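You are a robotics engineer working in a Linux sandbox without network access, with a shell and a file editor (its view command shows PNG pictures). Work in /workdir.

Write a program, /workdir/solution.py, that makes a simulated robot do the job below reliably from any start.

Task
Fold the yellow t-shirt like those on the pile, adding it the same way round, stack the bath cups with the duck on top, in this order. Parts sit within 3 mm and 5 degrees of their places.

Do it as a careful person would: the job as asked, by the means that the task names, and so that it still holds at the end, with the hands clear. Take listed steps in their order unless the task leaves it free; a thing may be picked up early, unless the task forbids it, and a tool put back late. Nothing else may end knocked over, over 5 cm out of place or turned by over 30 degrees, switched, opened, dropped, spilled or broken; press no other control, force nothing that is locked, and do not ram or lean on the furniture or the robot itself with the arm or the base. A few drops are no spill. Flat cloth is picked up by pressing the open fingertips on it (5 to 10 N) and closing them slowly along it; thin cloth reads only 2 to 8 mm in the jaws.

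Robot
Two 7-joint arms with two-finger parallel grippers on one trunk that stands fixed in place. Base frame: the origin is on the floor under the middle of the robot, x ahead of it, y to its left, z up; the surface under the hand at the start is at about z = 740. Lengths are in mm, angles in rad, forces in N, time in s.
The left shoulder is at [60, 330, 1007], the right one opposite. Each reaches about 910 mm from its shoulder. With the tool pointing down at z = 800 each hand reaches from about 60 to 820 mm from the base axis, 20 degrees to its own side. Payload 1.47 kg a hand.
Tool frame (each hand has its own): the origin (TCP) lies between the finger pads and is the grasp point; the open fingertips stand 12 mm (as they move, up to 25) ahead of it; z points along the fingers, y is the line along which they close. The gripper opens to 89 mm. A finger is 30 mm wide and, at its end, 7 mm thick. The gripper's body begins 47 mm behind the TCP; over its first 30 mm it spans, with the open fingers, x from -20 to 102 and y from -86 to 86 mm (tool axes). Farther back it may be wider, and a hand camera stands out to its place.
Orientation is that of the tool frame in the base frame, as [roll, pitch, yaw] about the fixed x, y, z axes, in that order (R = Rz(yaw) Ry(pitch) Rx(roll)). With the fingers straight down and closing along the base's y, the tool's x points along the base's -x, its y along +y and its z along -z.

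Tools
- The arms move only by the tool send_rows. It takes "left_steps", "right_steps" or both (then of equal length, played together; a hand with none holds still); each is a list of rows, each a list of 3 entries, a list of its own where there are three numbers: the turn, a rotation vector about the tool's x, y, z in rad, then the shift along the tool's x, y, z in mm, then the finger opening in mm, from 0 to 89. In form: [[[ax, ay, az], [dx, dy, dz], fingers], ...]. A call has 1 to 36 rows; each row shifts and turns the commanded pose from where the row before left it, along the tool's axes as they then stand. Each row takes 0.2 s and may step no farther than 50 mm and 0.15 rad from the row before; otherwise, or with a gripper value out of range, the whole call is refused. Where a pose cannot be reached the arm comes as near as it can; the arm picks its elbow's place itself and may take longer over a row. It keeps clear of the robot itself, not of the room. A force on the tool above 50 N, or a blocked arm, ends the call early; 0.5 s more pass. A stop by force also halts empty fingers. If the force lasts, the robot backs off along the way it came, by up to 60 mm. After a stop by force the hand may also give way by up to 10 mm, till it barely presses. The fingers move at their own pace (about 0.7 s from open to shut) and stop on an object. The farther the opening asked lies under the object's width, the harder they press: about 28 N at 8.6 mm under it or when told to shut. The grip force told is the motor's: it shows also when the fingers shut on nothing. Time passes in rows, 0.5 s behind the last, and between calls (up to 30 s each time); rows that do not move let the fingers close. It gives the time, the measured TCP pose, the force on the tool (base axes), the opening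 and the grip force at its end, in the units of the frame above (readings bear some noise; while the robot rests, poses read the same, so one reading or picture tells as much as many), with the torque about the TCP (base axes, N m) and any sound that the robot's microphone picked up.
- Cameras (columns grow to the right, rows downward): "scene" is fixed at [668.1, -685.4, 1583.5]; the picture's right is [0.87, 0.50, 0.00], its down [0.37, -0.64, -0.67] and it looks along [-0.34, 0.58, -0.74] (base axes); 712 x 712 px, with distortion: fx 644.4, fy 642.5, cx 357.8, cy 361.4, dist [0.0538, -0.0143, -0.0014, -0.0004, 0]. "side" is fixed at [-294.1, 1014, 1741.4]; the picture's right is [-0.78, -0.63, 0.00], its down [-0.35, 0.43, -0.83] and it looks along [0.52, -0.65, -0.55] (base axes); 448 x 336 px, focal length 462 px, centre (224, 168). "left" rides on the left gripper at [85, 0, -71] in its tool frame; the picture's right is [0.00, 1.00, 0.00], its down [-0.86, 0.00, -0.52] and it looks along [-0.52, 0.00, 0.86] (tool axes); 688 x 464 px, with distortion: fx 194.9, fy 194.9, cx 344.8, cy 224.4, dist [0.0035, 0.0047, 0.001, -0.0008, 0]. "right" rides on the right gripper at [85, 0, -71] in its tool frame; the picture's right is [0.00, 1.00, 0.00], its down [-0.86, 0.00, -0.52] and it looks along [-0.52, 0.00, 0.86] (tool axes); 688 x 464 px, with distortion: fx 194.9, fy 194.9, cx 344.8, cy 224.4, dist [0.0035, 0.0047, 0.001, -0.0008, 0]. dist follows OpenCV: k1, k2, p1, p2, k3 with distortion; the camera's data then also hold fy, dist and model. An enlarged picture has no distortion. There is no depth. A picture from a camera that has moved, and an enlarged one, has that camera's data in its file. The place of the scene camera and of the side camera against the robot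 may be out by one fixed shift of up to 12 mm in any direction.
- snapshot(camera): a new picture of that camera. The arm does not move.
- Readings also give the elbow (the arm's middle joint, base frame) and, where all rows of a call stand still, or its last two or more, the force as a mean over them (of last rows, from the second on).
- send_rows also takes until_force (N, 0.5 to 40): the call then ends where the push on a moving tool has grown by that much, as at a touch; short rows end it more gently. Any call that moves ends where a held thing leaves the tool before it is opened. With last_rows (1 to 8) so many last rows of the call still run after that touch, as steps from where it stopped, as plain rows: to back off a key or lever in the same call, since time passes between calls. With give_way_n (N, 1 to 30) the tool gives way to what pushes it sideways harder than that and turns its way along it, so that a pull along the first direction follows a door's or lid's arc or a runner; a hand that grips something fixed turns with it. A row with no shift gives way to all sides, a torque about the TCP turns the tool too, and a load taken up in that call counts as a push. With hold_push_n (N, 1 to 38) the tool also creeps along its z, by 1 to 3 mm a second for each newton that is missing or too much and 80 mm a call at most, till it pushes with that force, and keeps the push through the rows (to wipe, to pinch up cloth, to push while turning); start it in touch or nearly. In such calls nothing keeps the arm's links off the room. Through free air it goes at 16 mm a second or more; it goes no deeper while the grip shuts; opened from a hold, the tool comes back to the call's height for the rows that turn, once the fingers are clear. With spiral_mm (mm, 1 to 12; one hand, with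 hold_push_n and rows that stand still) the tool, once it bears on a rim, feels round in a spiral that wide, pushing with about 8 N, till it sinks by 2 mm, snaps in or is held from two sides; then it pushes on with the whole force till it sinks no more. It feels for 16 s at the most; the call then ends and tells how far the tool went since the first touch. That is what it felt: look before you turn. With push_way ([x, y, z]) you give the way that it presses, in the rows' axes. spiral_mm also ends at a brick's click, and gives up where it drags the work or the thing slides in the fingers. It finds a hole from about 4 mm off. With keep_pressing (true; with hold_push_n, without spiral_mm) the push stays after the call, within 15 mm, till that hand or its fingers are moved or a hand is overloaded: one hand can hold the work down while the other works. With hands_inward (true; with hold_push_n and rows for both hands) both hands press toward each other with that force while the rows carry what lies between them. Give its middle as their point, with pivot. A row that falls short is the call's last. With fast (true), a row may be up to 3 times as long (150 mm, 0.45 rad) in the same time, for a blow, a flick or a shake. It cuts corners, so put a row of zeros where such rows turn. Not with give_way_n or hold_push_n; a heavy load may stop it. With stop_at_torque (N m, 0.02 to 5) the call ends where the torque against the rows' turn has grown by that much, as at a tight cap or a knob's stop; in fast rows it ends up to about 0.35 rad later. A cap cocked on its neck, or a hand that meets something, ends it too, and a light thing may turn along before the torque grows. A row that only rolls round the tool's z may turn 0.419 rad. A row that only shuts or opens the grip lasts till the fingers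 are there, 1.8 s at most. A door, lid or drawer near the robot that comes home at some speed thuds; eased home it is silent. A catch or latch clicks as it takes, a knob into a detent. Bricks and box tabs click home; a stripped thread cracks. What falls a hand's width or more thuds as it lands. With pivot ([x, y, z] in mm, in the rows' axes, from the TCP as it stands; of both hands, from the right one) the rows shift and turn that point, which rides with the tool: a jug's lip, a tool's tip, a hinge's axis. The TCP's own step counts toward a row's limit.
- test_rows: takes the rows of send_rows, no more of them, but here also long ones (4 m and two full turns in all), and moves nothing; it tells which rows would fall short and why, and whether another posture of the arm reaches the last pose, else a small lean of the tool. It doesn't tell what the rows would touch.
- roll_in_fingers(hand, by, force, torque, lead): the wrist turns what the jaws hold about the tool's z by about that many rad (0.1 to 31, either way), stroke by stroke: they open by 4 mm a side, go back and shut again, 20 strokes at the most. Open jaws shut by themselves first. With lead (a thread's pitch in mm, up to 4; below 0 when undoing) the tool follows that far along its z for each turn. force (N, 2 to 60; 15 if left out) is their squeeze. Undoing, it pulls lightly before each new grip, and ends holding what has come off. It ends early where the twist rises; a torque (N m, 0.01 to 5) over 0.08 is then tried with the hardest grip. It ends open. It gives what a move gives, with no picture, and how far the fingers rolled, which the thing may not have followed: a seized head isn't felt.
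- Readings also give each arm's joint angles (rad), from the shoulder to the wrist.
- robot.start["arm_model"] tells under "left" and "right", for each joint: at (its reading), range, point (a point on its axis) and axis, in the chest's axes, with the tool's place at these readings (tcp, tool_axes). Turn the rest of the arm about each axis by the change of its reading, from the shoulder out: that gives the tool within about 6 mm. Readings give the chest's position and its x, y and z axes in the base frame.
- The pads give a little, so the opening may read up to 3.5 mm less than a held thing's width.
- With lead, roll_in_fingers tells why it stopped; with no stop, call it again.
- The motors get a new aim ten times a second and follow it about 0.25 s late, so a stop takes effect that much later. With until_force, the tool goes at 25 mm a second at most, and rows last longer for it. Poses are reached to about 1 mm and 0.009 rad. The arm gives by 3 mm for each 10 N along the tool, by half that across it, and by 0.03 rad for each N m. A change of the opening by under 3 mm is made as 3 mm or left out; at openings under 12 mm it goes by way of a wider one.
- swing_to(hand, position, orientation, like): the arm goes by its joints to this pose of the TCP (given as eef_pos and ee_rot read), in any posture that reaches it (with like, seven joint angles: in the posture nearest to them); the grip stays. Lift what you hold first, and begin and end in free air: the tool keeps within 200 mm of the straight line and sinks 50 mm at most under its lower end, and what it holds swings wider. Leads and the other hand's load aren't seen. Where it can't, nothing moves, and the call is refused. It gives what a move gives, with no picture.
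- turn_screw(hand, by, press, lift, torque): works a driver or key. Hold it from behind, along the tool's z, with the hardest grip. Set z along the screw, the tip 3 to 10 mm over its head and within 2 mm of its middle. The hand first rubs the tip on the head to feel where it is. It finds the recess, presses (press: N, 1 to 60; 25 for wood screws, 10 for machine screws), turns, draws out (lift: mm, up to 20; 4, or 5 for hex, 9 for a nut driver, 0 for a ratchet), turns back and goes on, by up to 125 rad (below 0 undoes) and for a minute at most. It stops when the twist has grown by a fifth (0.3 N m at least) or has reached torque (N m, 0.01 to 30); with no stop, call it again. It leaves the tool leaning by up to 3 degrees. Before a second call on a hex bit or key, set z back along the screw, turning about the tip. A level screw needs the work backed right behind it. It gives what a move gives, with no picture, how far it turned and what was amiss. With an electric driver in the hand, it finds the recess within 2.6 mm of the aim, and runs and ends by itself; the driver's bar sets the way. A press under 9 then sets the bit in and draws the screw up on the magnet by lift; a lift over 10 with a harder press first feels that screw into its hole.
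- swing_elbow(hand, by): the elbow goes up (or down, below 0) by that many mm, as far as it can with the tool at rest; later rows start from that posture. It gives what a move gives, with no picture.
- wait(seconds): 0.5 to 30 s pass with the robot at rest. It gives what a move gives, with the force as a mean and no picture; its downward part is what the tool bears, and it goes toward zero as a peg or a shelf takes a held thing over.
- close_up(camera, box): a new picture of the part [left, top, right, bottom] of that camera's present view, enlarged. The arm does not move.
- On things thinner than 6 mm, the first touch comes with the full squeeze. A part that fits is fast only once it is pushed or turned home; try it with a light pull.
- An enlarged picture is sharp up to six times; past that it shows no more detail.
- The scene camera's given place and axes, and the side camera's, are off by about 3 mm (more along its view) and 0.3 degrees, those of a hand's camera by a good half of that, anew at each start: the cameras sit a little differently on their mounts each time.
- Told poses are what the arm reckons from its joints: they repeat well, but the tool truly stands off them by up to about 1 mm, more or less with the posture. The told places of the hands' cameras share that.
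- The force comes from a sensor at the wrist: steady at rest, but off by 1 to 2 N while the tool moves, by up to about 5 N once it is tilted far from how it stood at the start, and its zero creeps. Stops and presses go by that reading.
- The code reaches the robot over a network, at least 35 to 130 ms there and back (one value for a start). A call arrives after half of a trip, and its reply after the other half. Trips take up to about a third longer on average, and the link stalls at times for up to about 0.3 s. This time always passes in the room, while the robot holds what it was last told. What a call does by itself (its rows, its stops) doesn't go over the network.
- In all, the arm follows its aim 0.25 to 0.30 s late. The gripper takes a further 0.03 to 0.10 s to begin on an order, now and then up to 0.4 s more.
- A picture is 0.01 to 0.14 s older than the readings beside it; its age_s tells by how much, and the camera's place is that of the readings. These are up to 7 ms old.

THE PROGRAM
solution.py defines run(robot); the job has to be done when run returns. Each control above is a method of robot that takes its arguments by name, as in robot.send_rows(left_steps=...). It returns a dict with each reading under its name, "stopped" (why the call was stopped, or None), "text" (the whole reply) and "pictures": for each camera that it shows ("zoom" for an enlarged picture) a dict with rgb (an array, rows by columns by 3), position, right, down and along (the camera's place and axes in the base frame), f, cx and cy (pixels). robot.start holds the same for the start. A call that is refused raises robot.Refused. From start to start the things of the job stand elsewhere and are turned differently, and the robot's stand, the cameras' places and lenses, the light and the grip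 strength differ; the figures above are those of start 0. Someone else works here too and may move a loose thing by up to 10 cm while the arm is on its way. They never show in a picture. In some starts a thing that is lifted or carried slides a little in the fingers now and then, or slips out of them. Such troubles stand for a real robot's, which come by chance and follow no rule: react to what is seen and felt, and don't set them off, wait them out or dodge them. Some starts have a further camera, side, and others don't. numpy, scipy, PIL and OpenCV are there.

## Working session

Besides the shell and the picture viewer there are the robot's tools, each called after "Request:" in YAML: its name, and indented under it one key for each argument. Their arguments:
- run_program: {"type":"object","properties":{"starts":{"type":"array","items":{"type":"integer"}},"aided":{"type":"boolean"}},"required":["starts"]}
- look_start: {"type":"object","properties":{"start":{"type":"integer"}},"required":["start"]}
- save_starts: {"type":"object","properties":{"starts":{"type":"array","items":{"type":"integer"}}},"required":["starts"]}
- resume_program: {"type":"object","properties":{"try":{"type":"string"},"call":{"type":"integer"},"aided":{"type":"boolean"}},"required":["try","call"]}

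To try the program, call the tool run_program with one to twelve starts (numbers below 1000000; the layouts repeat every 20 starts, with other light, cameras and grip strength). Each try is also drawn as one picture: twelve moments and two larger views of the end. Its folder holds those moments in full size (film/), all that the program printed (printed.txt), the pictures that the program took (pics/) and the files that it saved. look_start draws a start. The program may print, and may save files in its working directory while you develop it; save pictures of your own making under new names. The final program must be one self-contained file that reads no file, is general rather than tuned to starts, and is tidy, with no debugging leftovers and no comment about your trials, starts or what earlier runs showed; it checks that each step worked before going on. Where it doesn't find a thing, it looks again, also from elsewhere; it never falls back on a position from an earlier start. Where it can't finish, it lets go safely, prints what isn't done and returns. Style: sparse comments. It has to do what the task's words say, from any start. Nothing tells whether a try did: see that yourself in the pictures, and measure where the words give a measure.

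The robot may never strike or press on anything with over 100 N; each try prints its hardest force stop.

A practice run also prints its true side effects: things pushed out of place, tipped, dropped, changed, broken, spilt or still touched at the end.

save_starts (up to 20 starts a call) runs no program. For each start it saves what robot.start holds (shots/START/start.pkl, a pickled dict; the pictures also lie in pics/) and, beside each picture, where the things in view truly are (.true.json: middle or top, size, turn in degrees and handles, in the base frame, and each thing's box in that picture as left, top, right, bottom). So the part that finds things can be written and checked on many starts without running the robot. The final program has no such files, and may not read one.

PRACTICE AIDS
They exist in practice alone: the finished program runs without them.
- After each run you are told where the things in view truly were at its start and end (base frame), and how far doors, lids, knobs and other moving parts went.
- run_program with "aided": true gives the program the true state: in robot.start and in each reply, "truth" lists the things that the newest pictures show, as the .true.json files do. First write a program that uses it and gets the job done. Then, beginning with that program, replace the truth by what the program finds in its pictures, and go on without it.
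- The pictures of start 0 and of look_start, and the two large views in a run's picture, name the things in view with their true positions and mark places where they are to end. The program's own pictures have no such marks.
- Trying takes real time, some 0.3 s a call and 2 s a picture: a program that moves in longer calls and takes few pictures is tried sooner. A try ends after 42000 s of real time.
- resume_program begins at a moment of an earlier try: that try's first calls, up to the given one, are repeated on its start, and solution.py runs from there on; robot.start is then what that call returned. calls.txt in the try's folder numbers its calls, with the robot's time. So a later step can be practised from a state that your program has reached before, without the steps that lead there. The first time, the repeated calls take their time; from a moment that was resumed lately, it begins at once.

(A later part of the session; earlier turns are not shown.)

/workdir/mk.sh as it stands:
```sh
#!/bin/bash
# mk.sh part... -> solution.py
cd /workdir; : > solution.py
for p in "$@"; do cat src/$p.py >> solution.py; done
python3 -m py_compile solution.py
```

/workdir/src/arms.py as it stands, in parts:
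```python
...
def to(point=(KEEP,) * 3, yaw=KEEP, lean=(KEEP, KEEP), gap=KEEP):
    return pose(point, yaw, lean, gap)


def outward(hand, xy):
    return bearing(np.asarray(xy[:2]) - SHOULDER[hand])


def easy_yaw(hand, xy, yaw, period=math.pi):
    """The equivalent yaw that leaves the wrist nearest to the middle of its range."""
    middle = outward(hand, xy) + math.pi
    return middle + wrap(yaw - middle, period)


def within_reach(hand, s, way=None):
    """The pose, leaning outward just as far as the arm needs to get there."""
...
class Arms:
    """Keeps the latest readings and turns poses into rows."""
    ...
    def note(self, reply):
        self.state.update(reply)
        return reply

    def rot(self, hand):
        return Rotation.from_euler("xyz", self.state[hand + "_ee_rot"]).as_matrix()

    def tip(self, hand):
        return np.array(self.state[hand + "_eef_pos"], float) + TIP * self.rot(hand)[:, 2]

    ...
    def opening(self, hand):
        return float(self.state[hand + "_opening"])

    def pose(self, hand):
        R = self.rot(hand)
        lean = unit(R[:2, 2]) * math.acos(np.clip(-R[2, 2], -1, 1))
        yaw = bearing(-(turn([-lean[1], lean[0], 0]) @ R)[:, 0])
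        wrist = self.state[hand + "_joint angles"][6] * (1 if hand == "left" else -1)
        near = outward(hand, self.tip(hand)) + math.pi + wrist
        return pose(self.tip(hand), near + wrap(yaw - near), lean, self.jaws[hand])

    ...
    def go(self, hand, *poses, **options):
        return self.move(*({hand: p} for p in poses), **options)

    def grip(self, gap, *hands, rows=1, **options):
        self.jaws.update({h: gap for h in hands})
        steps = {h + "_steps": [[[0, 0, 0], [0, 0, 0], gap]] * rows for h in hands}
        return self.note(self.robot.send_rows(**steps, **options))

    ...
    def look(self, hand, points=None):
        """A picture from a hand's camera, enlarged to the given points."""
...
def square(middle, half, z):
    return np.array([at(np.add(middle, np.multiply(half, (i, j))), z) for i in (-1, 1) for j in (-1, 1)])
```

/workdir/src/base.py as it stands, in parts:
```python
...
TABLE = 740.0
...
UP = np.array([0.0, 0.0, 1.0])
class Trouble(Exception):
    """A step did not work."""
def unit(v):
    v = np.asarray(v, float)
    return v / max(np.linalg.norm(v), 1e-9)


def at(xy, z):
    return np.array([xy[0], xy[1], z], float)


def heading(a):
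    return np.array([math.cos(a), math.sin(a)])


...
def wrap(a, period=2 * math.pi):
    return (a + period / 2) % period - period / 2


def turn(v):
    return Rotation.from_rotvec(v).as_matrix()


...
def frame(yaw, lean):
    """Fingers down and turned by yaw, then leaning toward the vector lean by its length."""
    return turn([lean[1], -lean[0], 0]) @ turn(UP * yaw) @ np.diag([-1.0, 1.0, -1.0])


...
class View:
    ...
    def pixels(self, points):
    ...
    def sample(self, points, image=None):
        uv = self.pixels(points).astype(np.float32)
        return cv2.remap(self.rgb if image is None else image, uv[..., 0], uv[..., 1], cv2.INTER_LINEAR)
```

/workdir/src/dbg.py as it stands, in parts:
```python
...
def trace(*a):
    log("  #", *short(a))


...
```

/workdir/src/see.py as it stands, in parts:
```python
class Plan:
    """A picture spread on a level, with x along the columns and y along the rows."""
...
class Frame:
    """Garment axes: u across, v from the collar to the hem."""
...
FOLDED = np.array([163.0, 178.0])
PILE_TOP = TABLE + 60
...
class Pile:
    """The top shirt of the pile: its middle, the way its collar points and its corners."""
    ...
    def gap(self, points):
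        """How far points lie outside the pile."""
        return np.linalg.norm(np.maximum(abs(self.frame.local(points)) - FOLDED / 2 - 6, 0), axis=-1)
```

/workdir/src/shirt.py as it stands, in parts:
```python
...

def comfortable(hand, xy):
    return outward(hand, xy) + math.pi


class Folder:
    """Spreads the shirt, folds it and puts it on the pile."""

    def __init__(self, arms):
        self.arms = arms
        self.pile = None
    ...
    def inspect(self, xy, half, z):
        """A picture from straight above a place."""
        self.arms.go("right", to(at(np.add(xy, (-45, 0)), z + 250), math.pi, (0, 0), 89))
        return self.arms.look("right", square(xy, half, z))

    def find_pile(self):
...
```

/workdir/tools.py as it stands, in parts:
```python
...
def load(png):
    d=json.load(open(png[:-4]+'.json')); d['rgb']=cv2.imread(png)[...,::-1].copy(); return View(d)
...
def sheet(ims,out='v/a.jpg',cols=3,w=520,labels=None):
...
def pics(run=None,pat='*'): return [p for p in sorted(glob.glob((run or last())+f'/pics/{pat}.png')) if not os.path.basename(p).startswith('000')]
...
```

```bash
cd /workdir; cat > src/toysee.py <<'E'


class Toy:
    def __init__(self, name, hue, radius, height=33.0, spread=20, least=0.3):
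        self.name, self.radius, self.height = name, radius, height
        self.hue, self.spread, self.least = math.radians(hue), math.radians(spread), least


CUPS = [Toy("red cup", -11, 32, least=0.5), Toy("orange cup", -55, 29, spread=15, least=0.62), Toy("green cup", -128, 26),
        Toy("teal cup", 187, 23), Toy("blue cup", 126, 20), Toy("purple cup", 48, 17)]
DUCK = Toy("duck", -83, 16.5, 41.0, 12, 0.75)
DUCK_PARTS = [((0, 0, 10), (22.5, 16.5, 12)), ((10, 0, 30.5), (10.5, 10.5, 10.5)), ((-21, 0, 23), (7, 5.5, 5))]
PITCH = 30.0
WOOD = np.array([0.21, -0.33])


def chroma(view):
    log = np.log(cv2.GaussianBlur(view.rgb.astype(np.float32), (0, 0), 1.0) + 4)
    return log[..., ::2] - log[..., 1:2]


def coloured(view, toy, cast):
    c = chroma(view) - cast
    return (abs(wrap(np.arctan2(c[..., 1], c[..., 0]) - toy.hue)) < toy.spread) & (np.linalg.norm(c, axis=-1) > toy.least)


def silhouette(view, *solids):
    drawn = np.zeros(view.rgb.shape[:2], np.uint8)
    for points in solids:
        cv2.fillConvexPoly(drawn, cv2.convexHull(np.rint(view.pixels(points) * 16).astype(np.int32)), 1, shift=4)
    return drawn > 0


def climb(score, p, moves, sizes):
    """Steps along the moves for as long as the score rises."""
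    p = np.array(p, float)
    best = score(p)
    for size in sizes:
        for _ in range(10):
            before = best
            for move in np.vstack([moves, -moves]) * size:
                value = score(p + move)
                if value > best:
                    p, best = p + move, value
            if best == before:
                break
    return best, p


def circle(radius, z, count=72):
    a = np.linspace(0, 2 * math.pi, count, endpoint=False)
    return np.c_[radius * np.cos(a), radius * np.sin(a), np.full(count, z)]


def fit_cup(view, cup, foot, span=7.0, hinge=None):
    """The middle of a cup's rim from its edges, its tilt about the hinge, and how well it fits."""
    r, eye = cup.radius, view.origin - foot
    rings = [circle(r, 0), circle(r, 29.6), circle(r - 5.4, 30), circle(r - 6.6, 33)]
    rings[0] = rings[0][rings[0] @ eye > r * (r + 12)]
    rings[2:] = [ring[ring @ (eye * (1, 1, 0)) > r * (r - 55)] for ring in rings[2:]]
    points = np.vstack(rings)
    normals = points * (1, 1, 0) / np.linalg.norm(points[:, :2], axis=1, keepdims=True)
    ray = unit(eye - PITCH * UP)
    side = unit(np.cross(ray, view.axes[1]))
    moves = np.c_[np.array([side, np.cross(ray, side), 3 * ray]), np.zeros(3)]
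    tone, scale = np.sqrt(view.rgb.astype(np.float32)), view.K[0, 0] / np.linalg.norm(eye)

    def scorer(width):
        image = cv2.GaussianBlur(tone, (0, 0), max(0.9, 0.7 * width * scale))
        pairs = np.array([points + width * normals, points - width * normals]) - 20 * UP

        def score(p):
            tilted = pairs if hinge is None else pairs @ turn(hinge * p[3]).T
            outer, inner = view.sample(tilted + 20 * UP + p[:3], image)
            return np.sqrt(np.linalg.norm(outer - inner, axis=-1) + 0.05).mean()
        return score

    coarse, fine, steps = scorer(0.6), scorer(0.25), np.arange(-span, span + 0.1, 0.8)
    grid = [np.r_[foot, 0] + (i, j, k) @ moves for i in (steps if hinge is None else (-1.6, 0, 1.6)) for j in steps
            for k in ((0,) if hinge is None else (-2, -1, 0, 1, 2, 3))]
    if hinge is not None:
        moves = np.vstack([moves, [0, 0, 0, 0.04]])
    starts = sorted(grid, key=coarse)[-6:]
    best, p = max((climb(fine, climb(coarse, s, moves, (0.6, 0.3))[1], moves, (0.3, 0.15, 0.06)) for s in starts), key=lambda f: f[0])
    beside = np.mean([fine(p + 2.5 * m) for m in (*moves[:2], *-moves[:2])])
    middle = p[:3] + 20 * UP
    return middle - 20 * (UP if hinge is None else turn(hinge * p[3]) @ UP), p[3], best / beside


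def duck_solids(foot, angle):
    ball = np.vstack([circle(math.cos(a), math.sin(a), 20) for a in np.linspace(-1.3, 1.3, 9)])
    return [foot + (middle + ball * radii) @ turn(UP * angle).T for middle, radii in DUCK_PARTS]


def fit_duck(view, cast, foot, angle=None, moves=np.diag([1, 1, 0, 0.04])[[0, 1, 3]]):
    """The middle of the duck's underside, the way it faces, and how well it fits."""
    seen = coloured(view, DUCK, cast) & silhouette(view, circle(45, 0) + foot, circle(45, 45) + foot)
    clear = seen | (view.rgb.max(-1) > 0.4 * np.median(view.rgb[seen][:, 0] if seen.any() else 0))

    def score(p):
        drawn = silhouette(view, *duck_solids(p[:3], p[3])) & clear
        return np.count_nonzero(drawn & seen) / max(np.count_nonzero(drawn | seen), 1)

    angles = np.arange(0, 2 * math.pi, math.pi / 4) if angle is None else [angle]
    rough = max((climb(score, [*foot, a], moves, (6, 3)) for a in angles), key=lambda f: f[0])[1]
    best, p = climb(score, rough, moves, (2, 1, 0.4, 0.2))
    return p[:3], p[3], best
E
cat > /tmp/c.py <<'E'
import sys,time; sys.path.insert(0,'/workdir')
from tools import *
exec(open('/workdir/src/toysee.py').read())
a=pics('runs/023_start0'); b=pics('runs/023_start9')
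np.set_printoptions(precision=2)
def T(p,k,foot,**o):
    t=time.time(); r=fit_cup(load(p),CUPS[k],np.array(foot,float),**o); print(os.path.basename(p),k,r[0],round(r[1],3),round(r[2],2),f'{time.time()-t:.2f}s')
T(a[1],1,(381,220,740));T(a[5],2,(697,113,740));T(a[9],3,(625,112,740));T(a[4],1,(500,130,770));T(a[8],2,(500,130,800));T(a[12],3,(500,130,830))
T(a[3],0,(500,130,740));T(a[7],1,(500,130,770));T(a[11],2,(500,130,800))
T(b[1],1,(349,219,740));T(b[-9],5,(716,99,740));T(a[1],1,(400,210,740))
for p,k,top,yaw in((a[2],1,773,2.48),(a[6],2,803,3.04),(a[10],3,833,3.03)):
    f=at(np.add((500,130),70*heading(yaw)),top+40); print(f)
    T(p,k,f+(2,0,-3),hinge=at(heading(yaw+math.pi/2),0))
    T(p,k-1,(500,130,top-33))
views=[(load(a[3]),(564,225,-34)),(load(a[7]),(564,225,-34)),(load(a[11]),(564,225,-34)),(load(b[-5]),(441,214,-52)),(load(a[0]),(564,225,-34)),(load(b[-7]),(441,214,-52))]
ims=[]
for v,(x,y,yw) in views:
    t=time.time(); r=fit_duck(v,np.zeros(2),np.array([x+3,y-2,740.])); print(r[0],math.degrees(r[1])%360-360,(x,y,yw-90),r[2],time.time()-t)
    im=v.rgb.copy(); m=silhouette(v,*duck_solids(r[0],r[1])); 
    cv2.drawContours(im,cv2.findContours(m.astype(np.uint8),0,1)[0],-1,(0,0,255),1)
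    ys,xs=np.nonzero(m); h=max(np.ptp(ys),np.ptp(xs))//2+8; cy,cx=(ys.min()+ys.max())//2,(xs.min()+xs.max())//2
    ims.append(cv2.resize(np.pad(im,((h,h),(h,h),(0,0)))[cy:cy+2*h,cx:cx+2*h],(400,400)))
sheet(ims,cols=6,w=300)
E
python3 /tmp/c.py
```

```text
006_zoom.png 1 [377.94 222.61 738.08] 0.0 2.22 0.07s
020_zoom.png 2 [700.21 109.47 737.65] 0.0 2.36 0.06s
035_zoom.png 3 [620.35 115.07 737.76] 0.0 2.26 0.07s
018_zoom.png 1 [500.59 129.4  768.2 ] 0.0 2.19 0.06s
032_zoom.png 2 [501.65 130.05 798.11] 0.0 2.3 0.06s
047_zoom.png 3 [500.52 129.39 828.12] 0.0 2.32 0.06s
012_zoom.png 0 [499.46 129.47 737.66] 0.0 2.1 0.07s
026_zoom.png 1 [500.59 130.35 766.78] 0.0 2.06 0.07s
041_zoom.png 2 [501.12 129.97 798.71] 0.0 2.21 0.07s
006_zoom.png 1 [353.26 212.94 737.69] 0.0 1.28 0.07s
064_zoom.png 5 [717.55  98.45 741.41] 0.0 2.35 0.07s
006_zoom.png 1 [393.96 210.39 743.48] 0.0 1.2 0.06s
[444.77 173.01 813.  ]
011_left.png 1 [445.86 170.99 810.02] 0.0 1.59 0.07s
011_left.png 0 [499.73 129.46 736.82] 0.0 1.59 0.07s
[430.36 137.1  843.  ]
025_left.png 2 [433.61 135.58 842.74] 0.002 1.59 0.07s
025_left.png 1 [500.77 130.28 765.58] 0.0 1.54 0.06s
[430.44 137.8  873.  ]
039_left.png 3 [431.29 138.44 870.49] -0.004 1.59 0.08s
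039_left.png 2 [501.22 130.15 795.99] 0.0 1.55 0.07s
[562. 222. 740.] -125.83267527790682 (564, 225, -124) 0.8165890027958993 0.15774178504943848
[562.6 222.6 740. ] -124.07931919523159 (564, 225, -124) 0.8277014004882436 0.16937637329101562
[563.4 224.2 740. ] -123.54084409738351 (564, 225, -124) 0.8252643294379521 0.1661086082458496
[441.4 214.  740. ] -139.58366236104658 (441, 214, -142) 0.9037705075314209 0.18225717544555664
[563.6 225.  740. ] -121.24901291686024 (564, 225, -124) 0.8552 0.1675422191619873
[441.8 214.  740. ] -143.94928507121884 (441, 214, -142) 0.8756979849478028 0.1737673282623291
```

View /workdir/v/a.jpg

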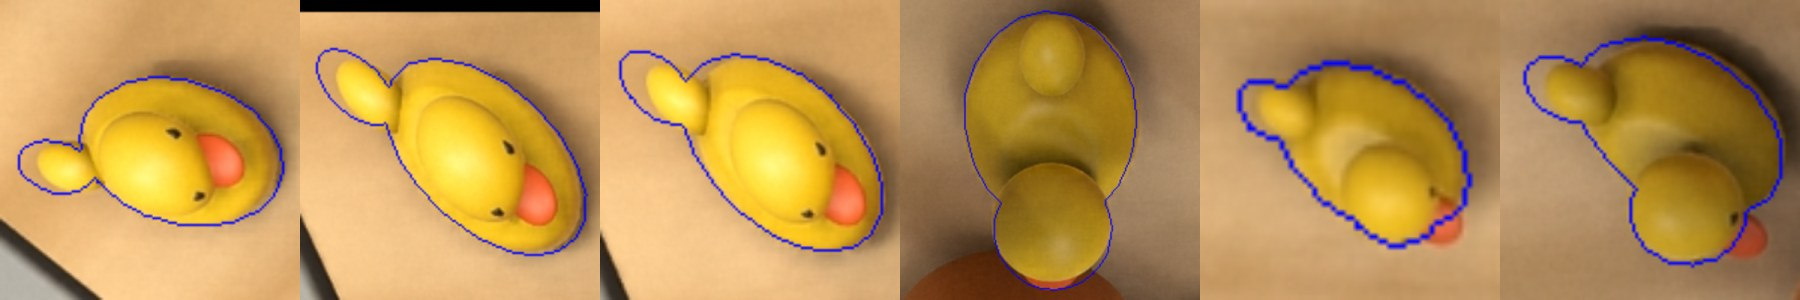

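```bash
cd /workdir; cat > /tmp/c.py <<'E'
import sys,time; sys.path.insert(0,'/workdir')
from tools import *
exec(open('/workdir/src/toysee.py').read())
a=pics('runs/023_start0'); b=pics('runs/023_start9')
np.set_printoptions(precision=2)
views=[(load(a[3]),(564,225,737.7,-124)),(load(a[7]),(564,225,737.7,-124)),(load(b[-5]),(441,214,741.3,-142)),(load(b[-7]),(441,214,741.3,-142)),(load(b[-3]),(500,127,807.3,-142)),(load(b[-2]),(500,127,807.3,-142))]
views=[views[i] for i in (0,1,2,3,5)]
masks=[coloured(v,DUCK,0)&silhouette(v,circle(45,0)+p[:3],circle(45,45)+p[:3]) for v,p in views]
poses=[np.array([*p[:3],math.radians(p[3])]) for v,p in views]
def setm(q):
    global DUCK_PARTS
    DUCK_PARTS=[((0,0,q[0]),tuple(q[1:4])),((q[4],0,q[5]),(q[6],)*3),((q[7],0,q[8]),tuple(q[9:12]))]
def iou(i,p):
    d=silhouette(views[i][0],*duck_solids(p[:3],p[3])); m=masks[i]
    return (d&m).sum()/(d|m).sum()
q=np.array([10,22.5,16.5,12,10,30.5,10.5,-21,23,7,5.5,5.])
def tot(q):
    setm(q); return np.mean([iou(i,p) for i,p in enumerate(poses)])
for it in range(4):
    setm(q)
    for i in range(len(views)): poses[i]=climb(lambda p:iou(i,p),poses[i],np.diag([1,1,0,.04])[[0,1,3]],(1,.4,.2))[1]
    s,q=climb(tot,q,np.eye(12),(1,.5,.25)); print(s,q)
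print(poses)
E
python3 /tmp/c.py
```

```text
0.9284623632369922 [  9.75  21.5   16.5   12.     8.    29.5   10.25 -18.75  21.25   6.     5.25   3.5 ]
0.9347306635717828 [  9.75  21.5   16.5   12.     8.    29.5   10.25 -18.75  20.75   6.5    5.25   4.  ]
0.9347306635717828 [  9.75  21.5   16.5   12.     8.    29.5   10.25 -18.75  20.75   6.5    5.25   4.  ]
0.9347306635717828 [  9.75  21.5   16.5   12.     8.    29.5   10.25 -18.75  20.75   6.5    5.25   4.  ]
[array([563.6 , 224.2 , 737.7 ,  -2.16]), array([563.8 , 224.6 , 737.7 ,  -2.16]), array([441.6 , 214.  , 741.3 ,  -2.45]), array([441.6 , 213.  , 741.3 ,  -2.51]), array([500.4 , 127.  , 807.3 ,  -2.47])]
```

```bash
cd /workdir; sed -i 's|^DUCK_PARTS = .*|DUCK_PARTS = [((0, 0, 9.75), (21.5, 16.5, 12)), ((8, 0, 29.5), (10.25,) * 3), ((-18.75, 0, 20.75), (6.5, 5.25, 4))]|' src/toysee.py
python3 - <<'E'
s=open('/workdir/src/shirt.py').read()
s=s.replace('''def comfortable(hand, xy):
    return outward(hand, xy) + math.pi


''','')
open('/workdir/src/shirt.py','w').write(s)
s=open('/workdir/src/arms.py').read()
s=s.replace('''def easy_yaw(hand, xy, yaw, period=math.pi):
    """The equivalent yaw that leaves the wrist nearest to the middle of its range."""
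    middle = outward(hand, xy) + math.pi
    return middle + wrap(yaw - middle, period)
''','''def comfortable(hand, xy):
    """The yaw at the middle of the wrist's range."""
    return outward(hand, xy) + math.pi


def easy_yaw(hand, xy, yaw, period=math.pi):
    middle = comfortable(hand, xy)
    return middle + wrap(yaw - middle, period)
''')
open('/workdir/src/arms.py','w').write(s)
E
cat > src/toys.py <<'E'


TOY_AREA = np.array([(300, -110), (860, 300)])
LOOKOUTS = [pose((560, 200, 1000), 1.5 * math.pi, (0, -0.3)), pose((640, 130, 1040), math.pi),
            pose((470, 60, 1010), 0.5 * math.pi, (0, 0.2)), pose((400, 200, 1000), 1.25 * math.pi, (0.3, -0.3))]
HOLD = 8.0


def hand_clearance(points, s):
    """The least distance from points to the hand, taken as a few boxes behind its fingertips."""
    half = s[6] / 2
    boxes = np.array([((-15, -half - 12, -35), (15, half + 12, 0)), ((-18, -half - 30, -72), (18, half + 30, -35)),
                      ((-22, -57 - half * 0.66, -110), (22, 57 + half * 0.66, -72)), ((0, -30, -140), (108, 30, -68)),
                      ((-64, -45, -260), (64, 45, -102))])
    local = ((points - s[:3]) @ frame(s[3], s[4:6]))[:, None]
    out = np.maximum(boxes[:, 0] - local, local - boxes[:, 1])
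    return (np.linalg.norm(np.maximum(out, 0), axis=-1) + np.minimum(out.max(-1), 0)).min()


class Stacker:
    """Stacks the cups by size on the largest, with the duck on top."""

    def __init__(self, arms, pile):
        self.arms, self.pile = arms, pile
        self.cast, self.places, self.tower = 0, {}, None
        self.level = 1
        self.taken_from = None
        self.random = np.random.default_rng(2)

    def top(self):
        return TABLE + PITCH * self.level + 3

    def travel(self, goal, z=0):
        A = self.arms
        z = max(z or PILE_TOP + 75, self.top() + (26 if self.taken_from is not None else 55))
        over = goal.copy()
        over[2] = max(z, goal[2])
        A.go("left", to(at(A.tip("left"), max(z, A.tip("left")[2]))), over, goal)
        if not A.arrived:
            raise Trouble("the left hand did not get there: %s" % (A.state["stopped"] or "out of reach"))

    def spot(self, view, toy, z, hidden):
        """Where the toy's colour lies at that height, if anywhere."""
        plan = Plan(view, *TOY_AREA, z, 2.0)
        seen = view.sample(plan.grid, (coloured(view, toy, self.cast) & ~hidden).astype(np.float32))
        disc = cv2.getStructuringElement(cv2.MORPH_ELLIPSE, (int(toy.radius + 3) | 1,) * 2).astype(np.float32)
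        share = cv2.GaussianBlur(cv2.filter2D(seen, -1, disc / disc.sum(), borderType=cv2.BORDER_CONSTANT), (0, 0), 2)
        return plan.points(share > share.max() - 0.04).mean(0) if share.max() > 0.42 else None

    def survey(self, wanted, first):
        """Finds the tower and the loose toys, looking from one place after another."""
        self.places = {}
        for i in range(len(LOOKOUTS)):
            self.travel(np.r_[LOOKOUTS[(first + i) % len(LOOKOUTS)][:6], 89])
            view = self.arms.look("left", square(TOY_AREA.mean(0), np.ptp(TOY_AREA, axis=0) / 2, TABLE))
            wood = view.sample(Plan(view, (330, 60), (800, 260), TABLE, 10).grid, chroma(view)).reshape(-1, 2)
            self.cast = np.median(wood[wood.any(1)], 0) - WOOD
            hidden = silhouette(view, self.pile.solid())
            for toy in CUPS[self.level - 1:] + [DUCK]:
                xy = self.spot(view, toy, self.top() - 15 if toy is CUPS[self.level - 1] else TABLE + 17, hidden)
                if xy is not None:
                    self.places.setdefault(toy, xy)
            trace("survey", {t.name: p for t, p in self.places.items()})
            if len(self.places) == len(CUPS) - self.level + 2:
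                break
        for toy in (CUPS[self.level - 1], wanted):
            if toy not in self.places:
                raise Trouble("the %s is not in view" % toy.name)
        seen = self.places.pop(CUPS[self.level - 1])
        if self.tower is None or np.linalg.norm(seen - self.tower) > 12:
            self.tower = seen

    def obstacles(self, toy, foot):
        tower = [circle(cup.radius, TABLE + PITCH * i + z, 16) + at(self.tower, 0)
                 for i, cup in enumerate(CUPS[:self.level]) for z in (15, 33)]
        others = [circle(t.radius + (6 if t is DUCK else 2), TABLE + z, 16) + at(xy, 0)
                  for t, xy in self.places.items() if t is not toy for z in (15, t.height)]
        return np.vstack([self.pile.solid(), *others, *(tower if foot[2] < TABLE + 15 else [])])

    def grasp(self, toy, foot, facing=None, luck=0):
        """The pose for taking the toy that keeps best clear of everything else."""
        points, found = self.obstacles(toy, foot), []
        for off in np.arange(-2.5, 2.51, 0.125):
            yaw = comfortable("left", foot) + off
            askew = 0 if facing is None else abs(wrap(yaw - facing, math.pi))
            for lean in (0, 0.15, 0.3, 0.45, 0.6, 0.8, -0.15, -0.3):
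                s = pose(foot + HOLD * UP, yaw, -lean * heading(yaw), 2 * toy.radius + 16 + 10 * askew)
                if askew < 0.65 and np.allclose(within_reach("left", s), s):
                    room = min(hand_clearance(points, s), 15)
                    found.append((room - 9 * abs(lean) - 0.8 * abs(off) - 14 * askew + luck * self.random.random(), room, s))
        if not found or max(found, key=lambda f: f[0])[1] < -3:
            raise Trouble("there is no room to take the %s" % toy.name)
        trace("grasp", max(found, key=lambda f: f[0]))
        return max(found, key=lambda f: f[0])[2]

    def measure(self, toy, foot, held=False):
        """The middle of the toy's underside near that place, and the duck's heading or a held cup's tilt."""
        A = self.arms
        view = A.look("left", np.vstack([circle(toy.radius + 14, z) + foot for z in (-5, toy.height + 3)]))
        R = A.rot("left")
        if toy is DUCK:
            free = np.diag([1, 1, 1, 0.04])[[0, 1, 2, 3] if held else [0, 1, 3]]
            foot, angle, match = fit_duck(view, self.cast, foot, None, free)
            good = match > 0.72
        else:
            foot, angle, match = fit_cup(view, toy, foot, 10 if held else 7, R[:, 1] if held else None)
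            good = match > 1.5
        trace("measure", toy.name, held, foot.round(1).astype(str), angle, match)
        if not good:
            raise Trouble("the %s is not as expected" % toy.name)
        return foot, angle

    def check_hold(self, toy):
        A = self.arms
        if A.state["left_grasp_force"] < 3 or abs(A.opening("left") - 2 * toy.radius - 1) > 4.5:
            self.taken_from = None
            raise Trouble("the %s is not in the fingers" % toy.name)

    def pick(self, toy, foot, luck):
        A, level = self.arms, foot[2]
        s = self.grasp(toy, foot, None, luck)
        self.travel(s + np.r_[0, 0, toy.height + 20, np.zeros(4)])
        foot, angle = self.measure(toy, foot)
        if toy is DUCK:
            s = self.grasp(toy, at(foot, level), angle, luck)
            self.travel(s + np.r_[0, 0, toy.height + 20, np.zeros(4)])
            foot, angle = self.measure(toy, foot)
        A.go("left", to(at(foot, level + toy.height + 8)))
        A.go("left", to(at(foot, level + HOLD)), until_force=5)
        if A.state["stopped"]:
            raise Trouble("something is under the fingers")
        A.grip(2 * toy.radius - 6, "left", rows=2)
        self.taken_from = A.pose("left")
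        self.check_hold(toy)

    def place(self, toy):
        """Sets the held toy on the tower; returns where it is if it does not sit right."""
        A, under = self.arms, CUPS[self.level - 1]
        start = A.pose("left")
        yaw = comfortable("left", self.tower) - 0.5
        lean = start[4:6] @ heading(start[3]) * heading(yaw)
        hover = self.tower + 64 * heading(yaw)
        low = self.pile.gap(np.linspace(start[:2], hover, 12)).min() > 50
        for offsets in ([(0, 0), (1.3, 0), (-1.3, 0)], [(0, 0), (0, 1.3), (0, -1.3)], [(0, 0), (2.2, 0), (-2.2, 0)]):
            self.travel(to(at(hover, self.top() + 28), yaw, lean), TABLE + 62 if low else 0)
            self.check_hold(toy)
            base, _ = self.measure(under, at(self.tower, self.top() - 33))
            self.tower, error = base[:2], base[2] - (self.top() - 33)
            if abs(error) > 6:
                raise Trouble("the tower is not as it was")
            foot, angle = self.measure(toy, A.tip("left") + (error - HOLD) * UP, held=True)
            if toy is not DUCK and abs(angle) > 0.07:
                raise Trouble("the %s has turned in the fingers" % toy.name)
            seat = base + (33 if toy is DUCK else PITCH) * UP
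            goal = A.tip("left") + seat - foot
            for offset in offsets:
                aim = goal + at(Frame((0, 0), heading(yaw))(*offset[::-1]), 0)
                A.go("left", to(at(aim, max(A.tip("left")[2], aim[2] + 8))), to(aim + 8 * UP), speed=30)
                A.go("left", to(aim - 4 * UP), until_force=4, speed=3)
                self.check_hold(toy)
                trace("seat", A.tip("left") - goal, A.state["stopped"] is not None)
                if A.tip("left")[2] < goal[2] + (1.3 if toy is not DUCK else 5):
                    return self.release(toy, seat)
                A.go("left", to(A.tip("left") + 8 * UP))
        raise Trouble("the %s does not go on" % toy.name)

    def release(self, toy, seat):
        A = self.arms
        A.grip(2 * toy.radius + 18, "left", rows=2)
        self.taken_from = None
        A.go("left", to(A.tip("left") + (toy.height + 20) * UP), speed=30)
        foot, _ = self.measure(toy, seat)
        trace("off", foot - seat)
        if np.linalg.norm((foot - seat)[:2]) > 2.0 or foot[2] - seat[2] > 1.6:
            return at(foot, self.top() - (0 if toy is DUCK else 3))
        return None

    def let_go(self):
        """Puts a held toy back on the table where it was found, and opens the hand."""
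        A = self.arms
        if self.taken_from is not None:
            s = self.taken_from.copy()
            if s[2] > TABLE + 20:
                s[:2] = self.free_place()
                s[2] = TABLE + HOLD
            try:
                self.travel(s + np.r_[0, 0, 45, np.zeros(4)])
                A.go("left", to(s[:3] - 3 * UP), until_force=4)
            except Trouble:
                pass
            self.taken_from = None
        A.grip(min(89, max(A.jaws["left"], A.opening("left") + 16)), "left", rows=2)

    def free_place(self):
        spots = np.array([(x, y) for x in range(370, 660, 20) for y in range(60, 230, 20)], float)
        room = [self.pile.gap(spots) + 30, np.linalg.norm(spots - self.tower, axis=1) - 40]
        return spots[np.argmax(np.min(room + [np.linalg.norm(spots - xy, axis=1) for xy in self.places.values()], 0))]

    def add(self, toy):
        astray, last = None, None
        for attempt in range(7):
            try:
                if astray is None:
                    self.survey(toy, attempt // 2)
                self.pick(toy, at(self.places[toy], TABLE) if astray is None else astray, 2.0 * attempt)
                astray = self.place(toy)
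                if astray is None:
                    return
            except Trouble as trouble:
                trace("trouble", trouble)
                astray, last = None, trouble
                self.let_go()
        raise Trouble("the %s is not on the tower (%s)" % (toy.name, last or "it does not sit right"))

    def build(self):
        for cup in CUPS[1:]:
            self.add(cup)
            self.level += 1
        self.add(DUCK)
E
python3 - <<'E'
s=open('/workdir/src/see.py').read()
s+='''
    def solid(self):
        """Points round the pile as it is with one more shirt on it."""
        rim = np.array([(u, v) for u in np.linspace(-1, 1, 9) for v in np.linspace(-1, 1, 9) if max(abs(u), abs(v)) == 1])
        return np.vstack([np.c_[self.frame(*(rim * (FOLDED / 2 + wider)).T), np.full(len(rim), z)]
                          for wider, z in ((12, TABLE + 10), (12, TABLE + 45), (10, PILE_TOP + 15), (0, PILE_TOP + 35))])
'''
open('/workdir/src/see.py','w').write(s)
E
cat > src/e.py <<'E'


def run(robot):
    A = Arms(robot)
    A.note(robot.swing_to(hand="right", position=[570, -435, 1105], orientation=[math.pi, 0, 0], like=[-1.3, 0.57, 1.55, 1.72, -0.58, 1.44, 0.34]))
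    f = Folder(A)
    f.find_pile()
    trace("pile", f.pile.middle, math.degrees(f.pile.angle))
    p = Pile(f.inspect(f.pile.middle, 140, PILE_TOP)) if A.go("left", to((380, 200, 980))) else None
    trace("pile top", p.middle, math.degrees(p.angle))
    A.go("right", to((500, -400, 1050)))
    try:
        Stacker(A, p).build()
    except Trouble as t:
        print(t)
    A.go("left", to(at(A.tip("left"), 1030)), to((400, 250, 1030)))
E
sed -i '/^spy(Folder/d' src/shirt.py
./mk.sh base arms see toysee dbg shirt toys e
```

```text
(no output)
```

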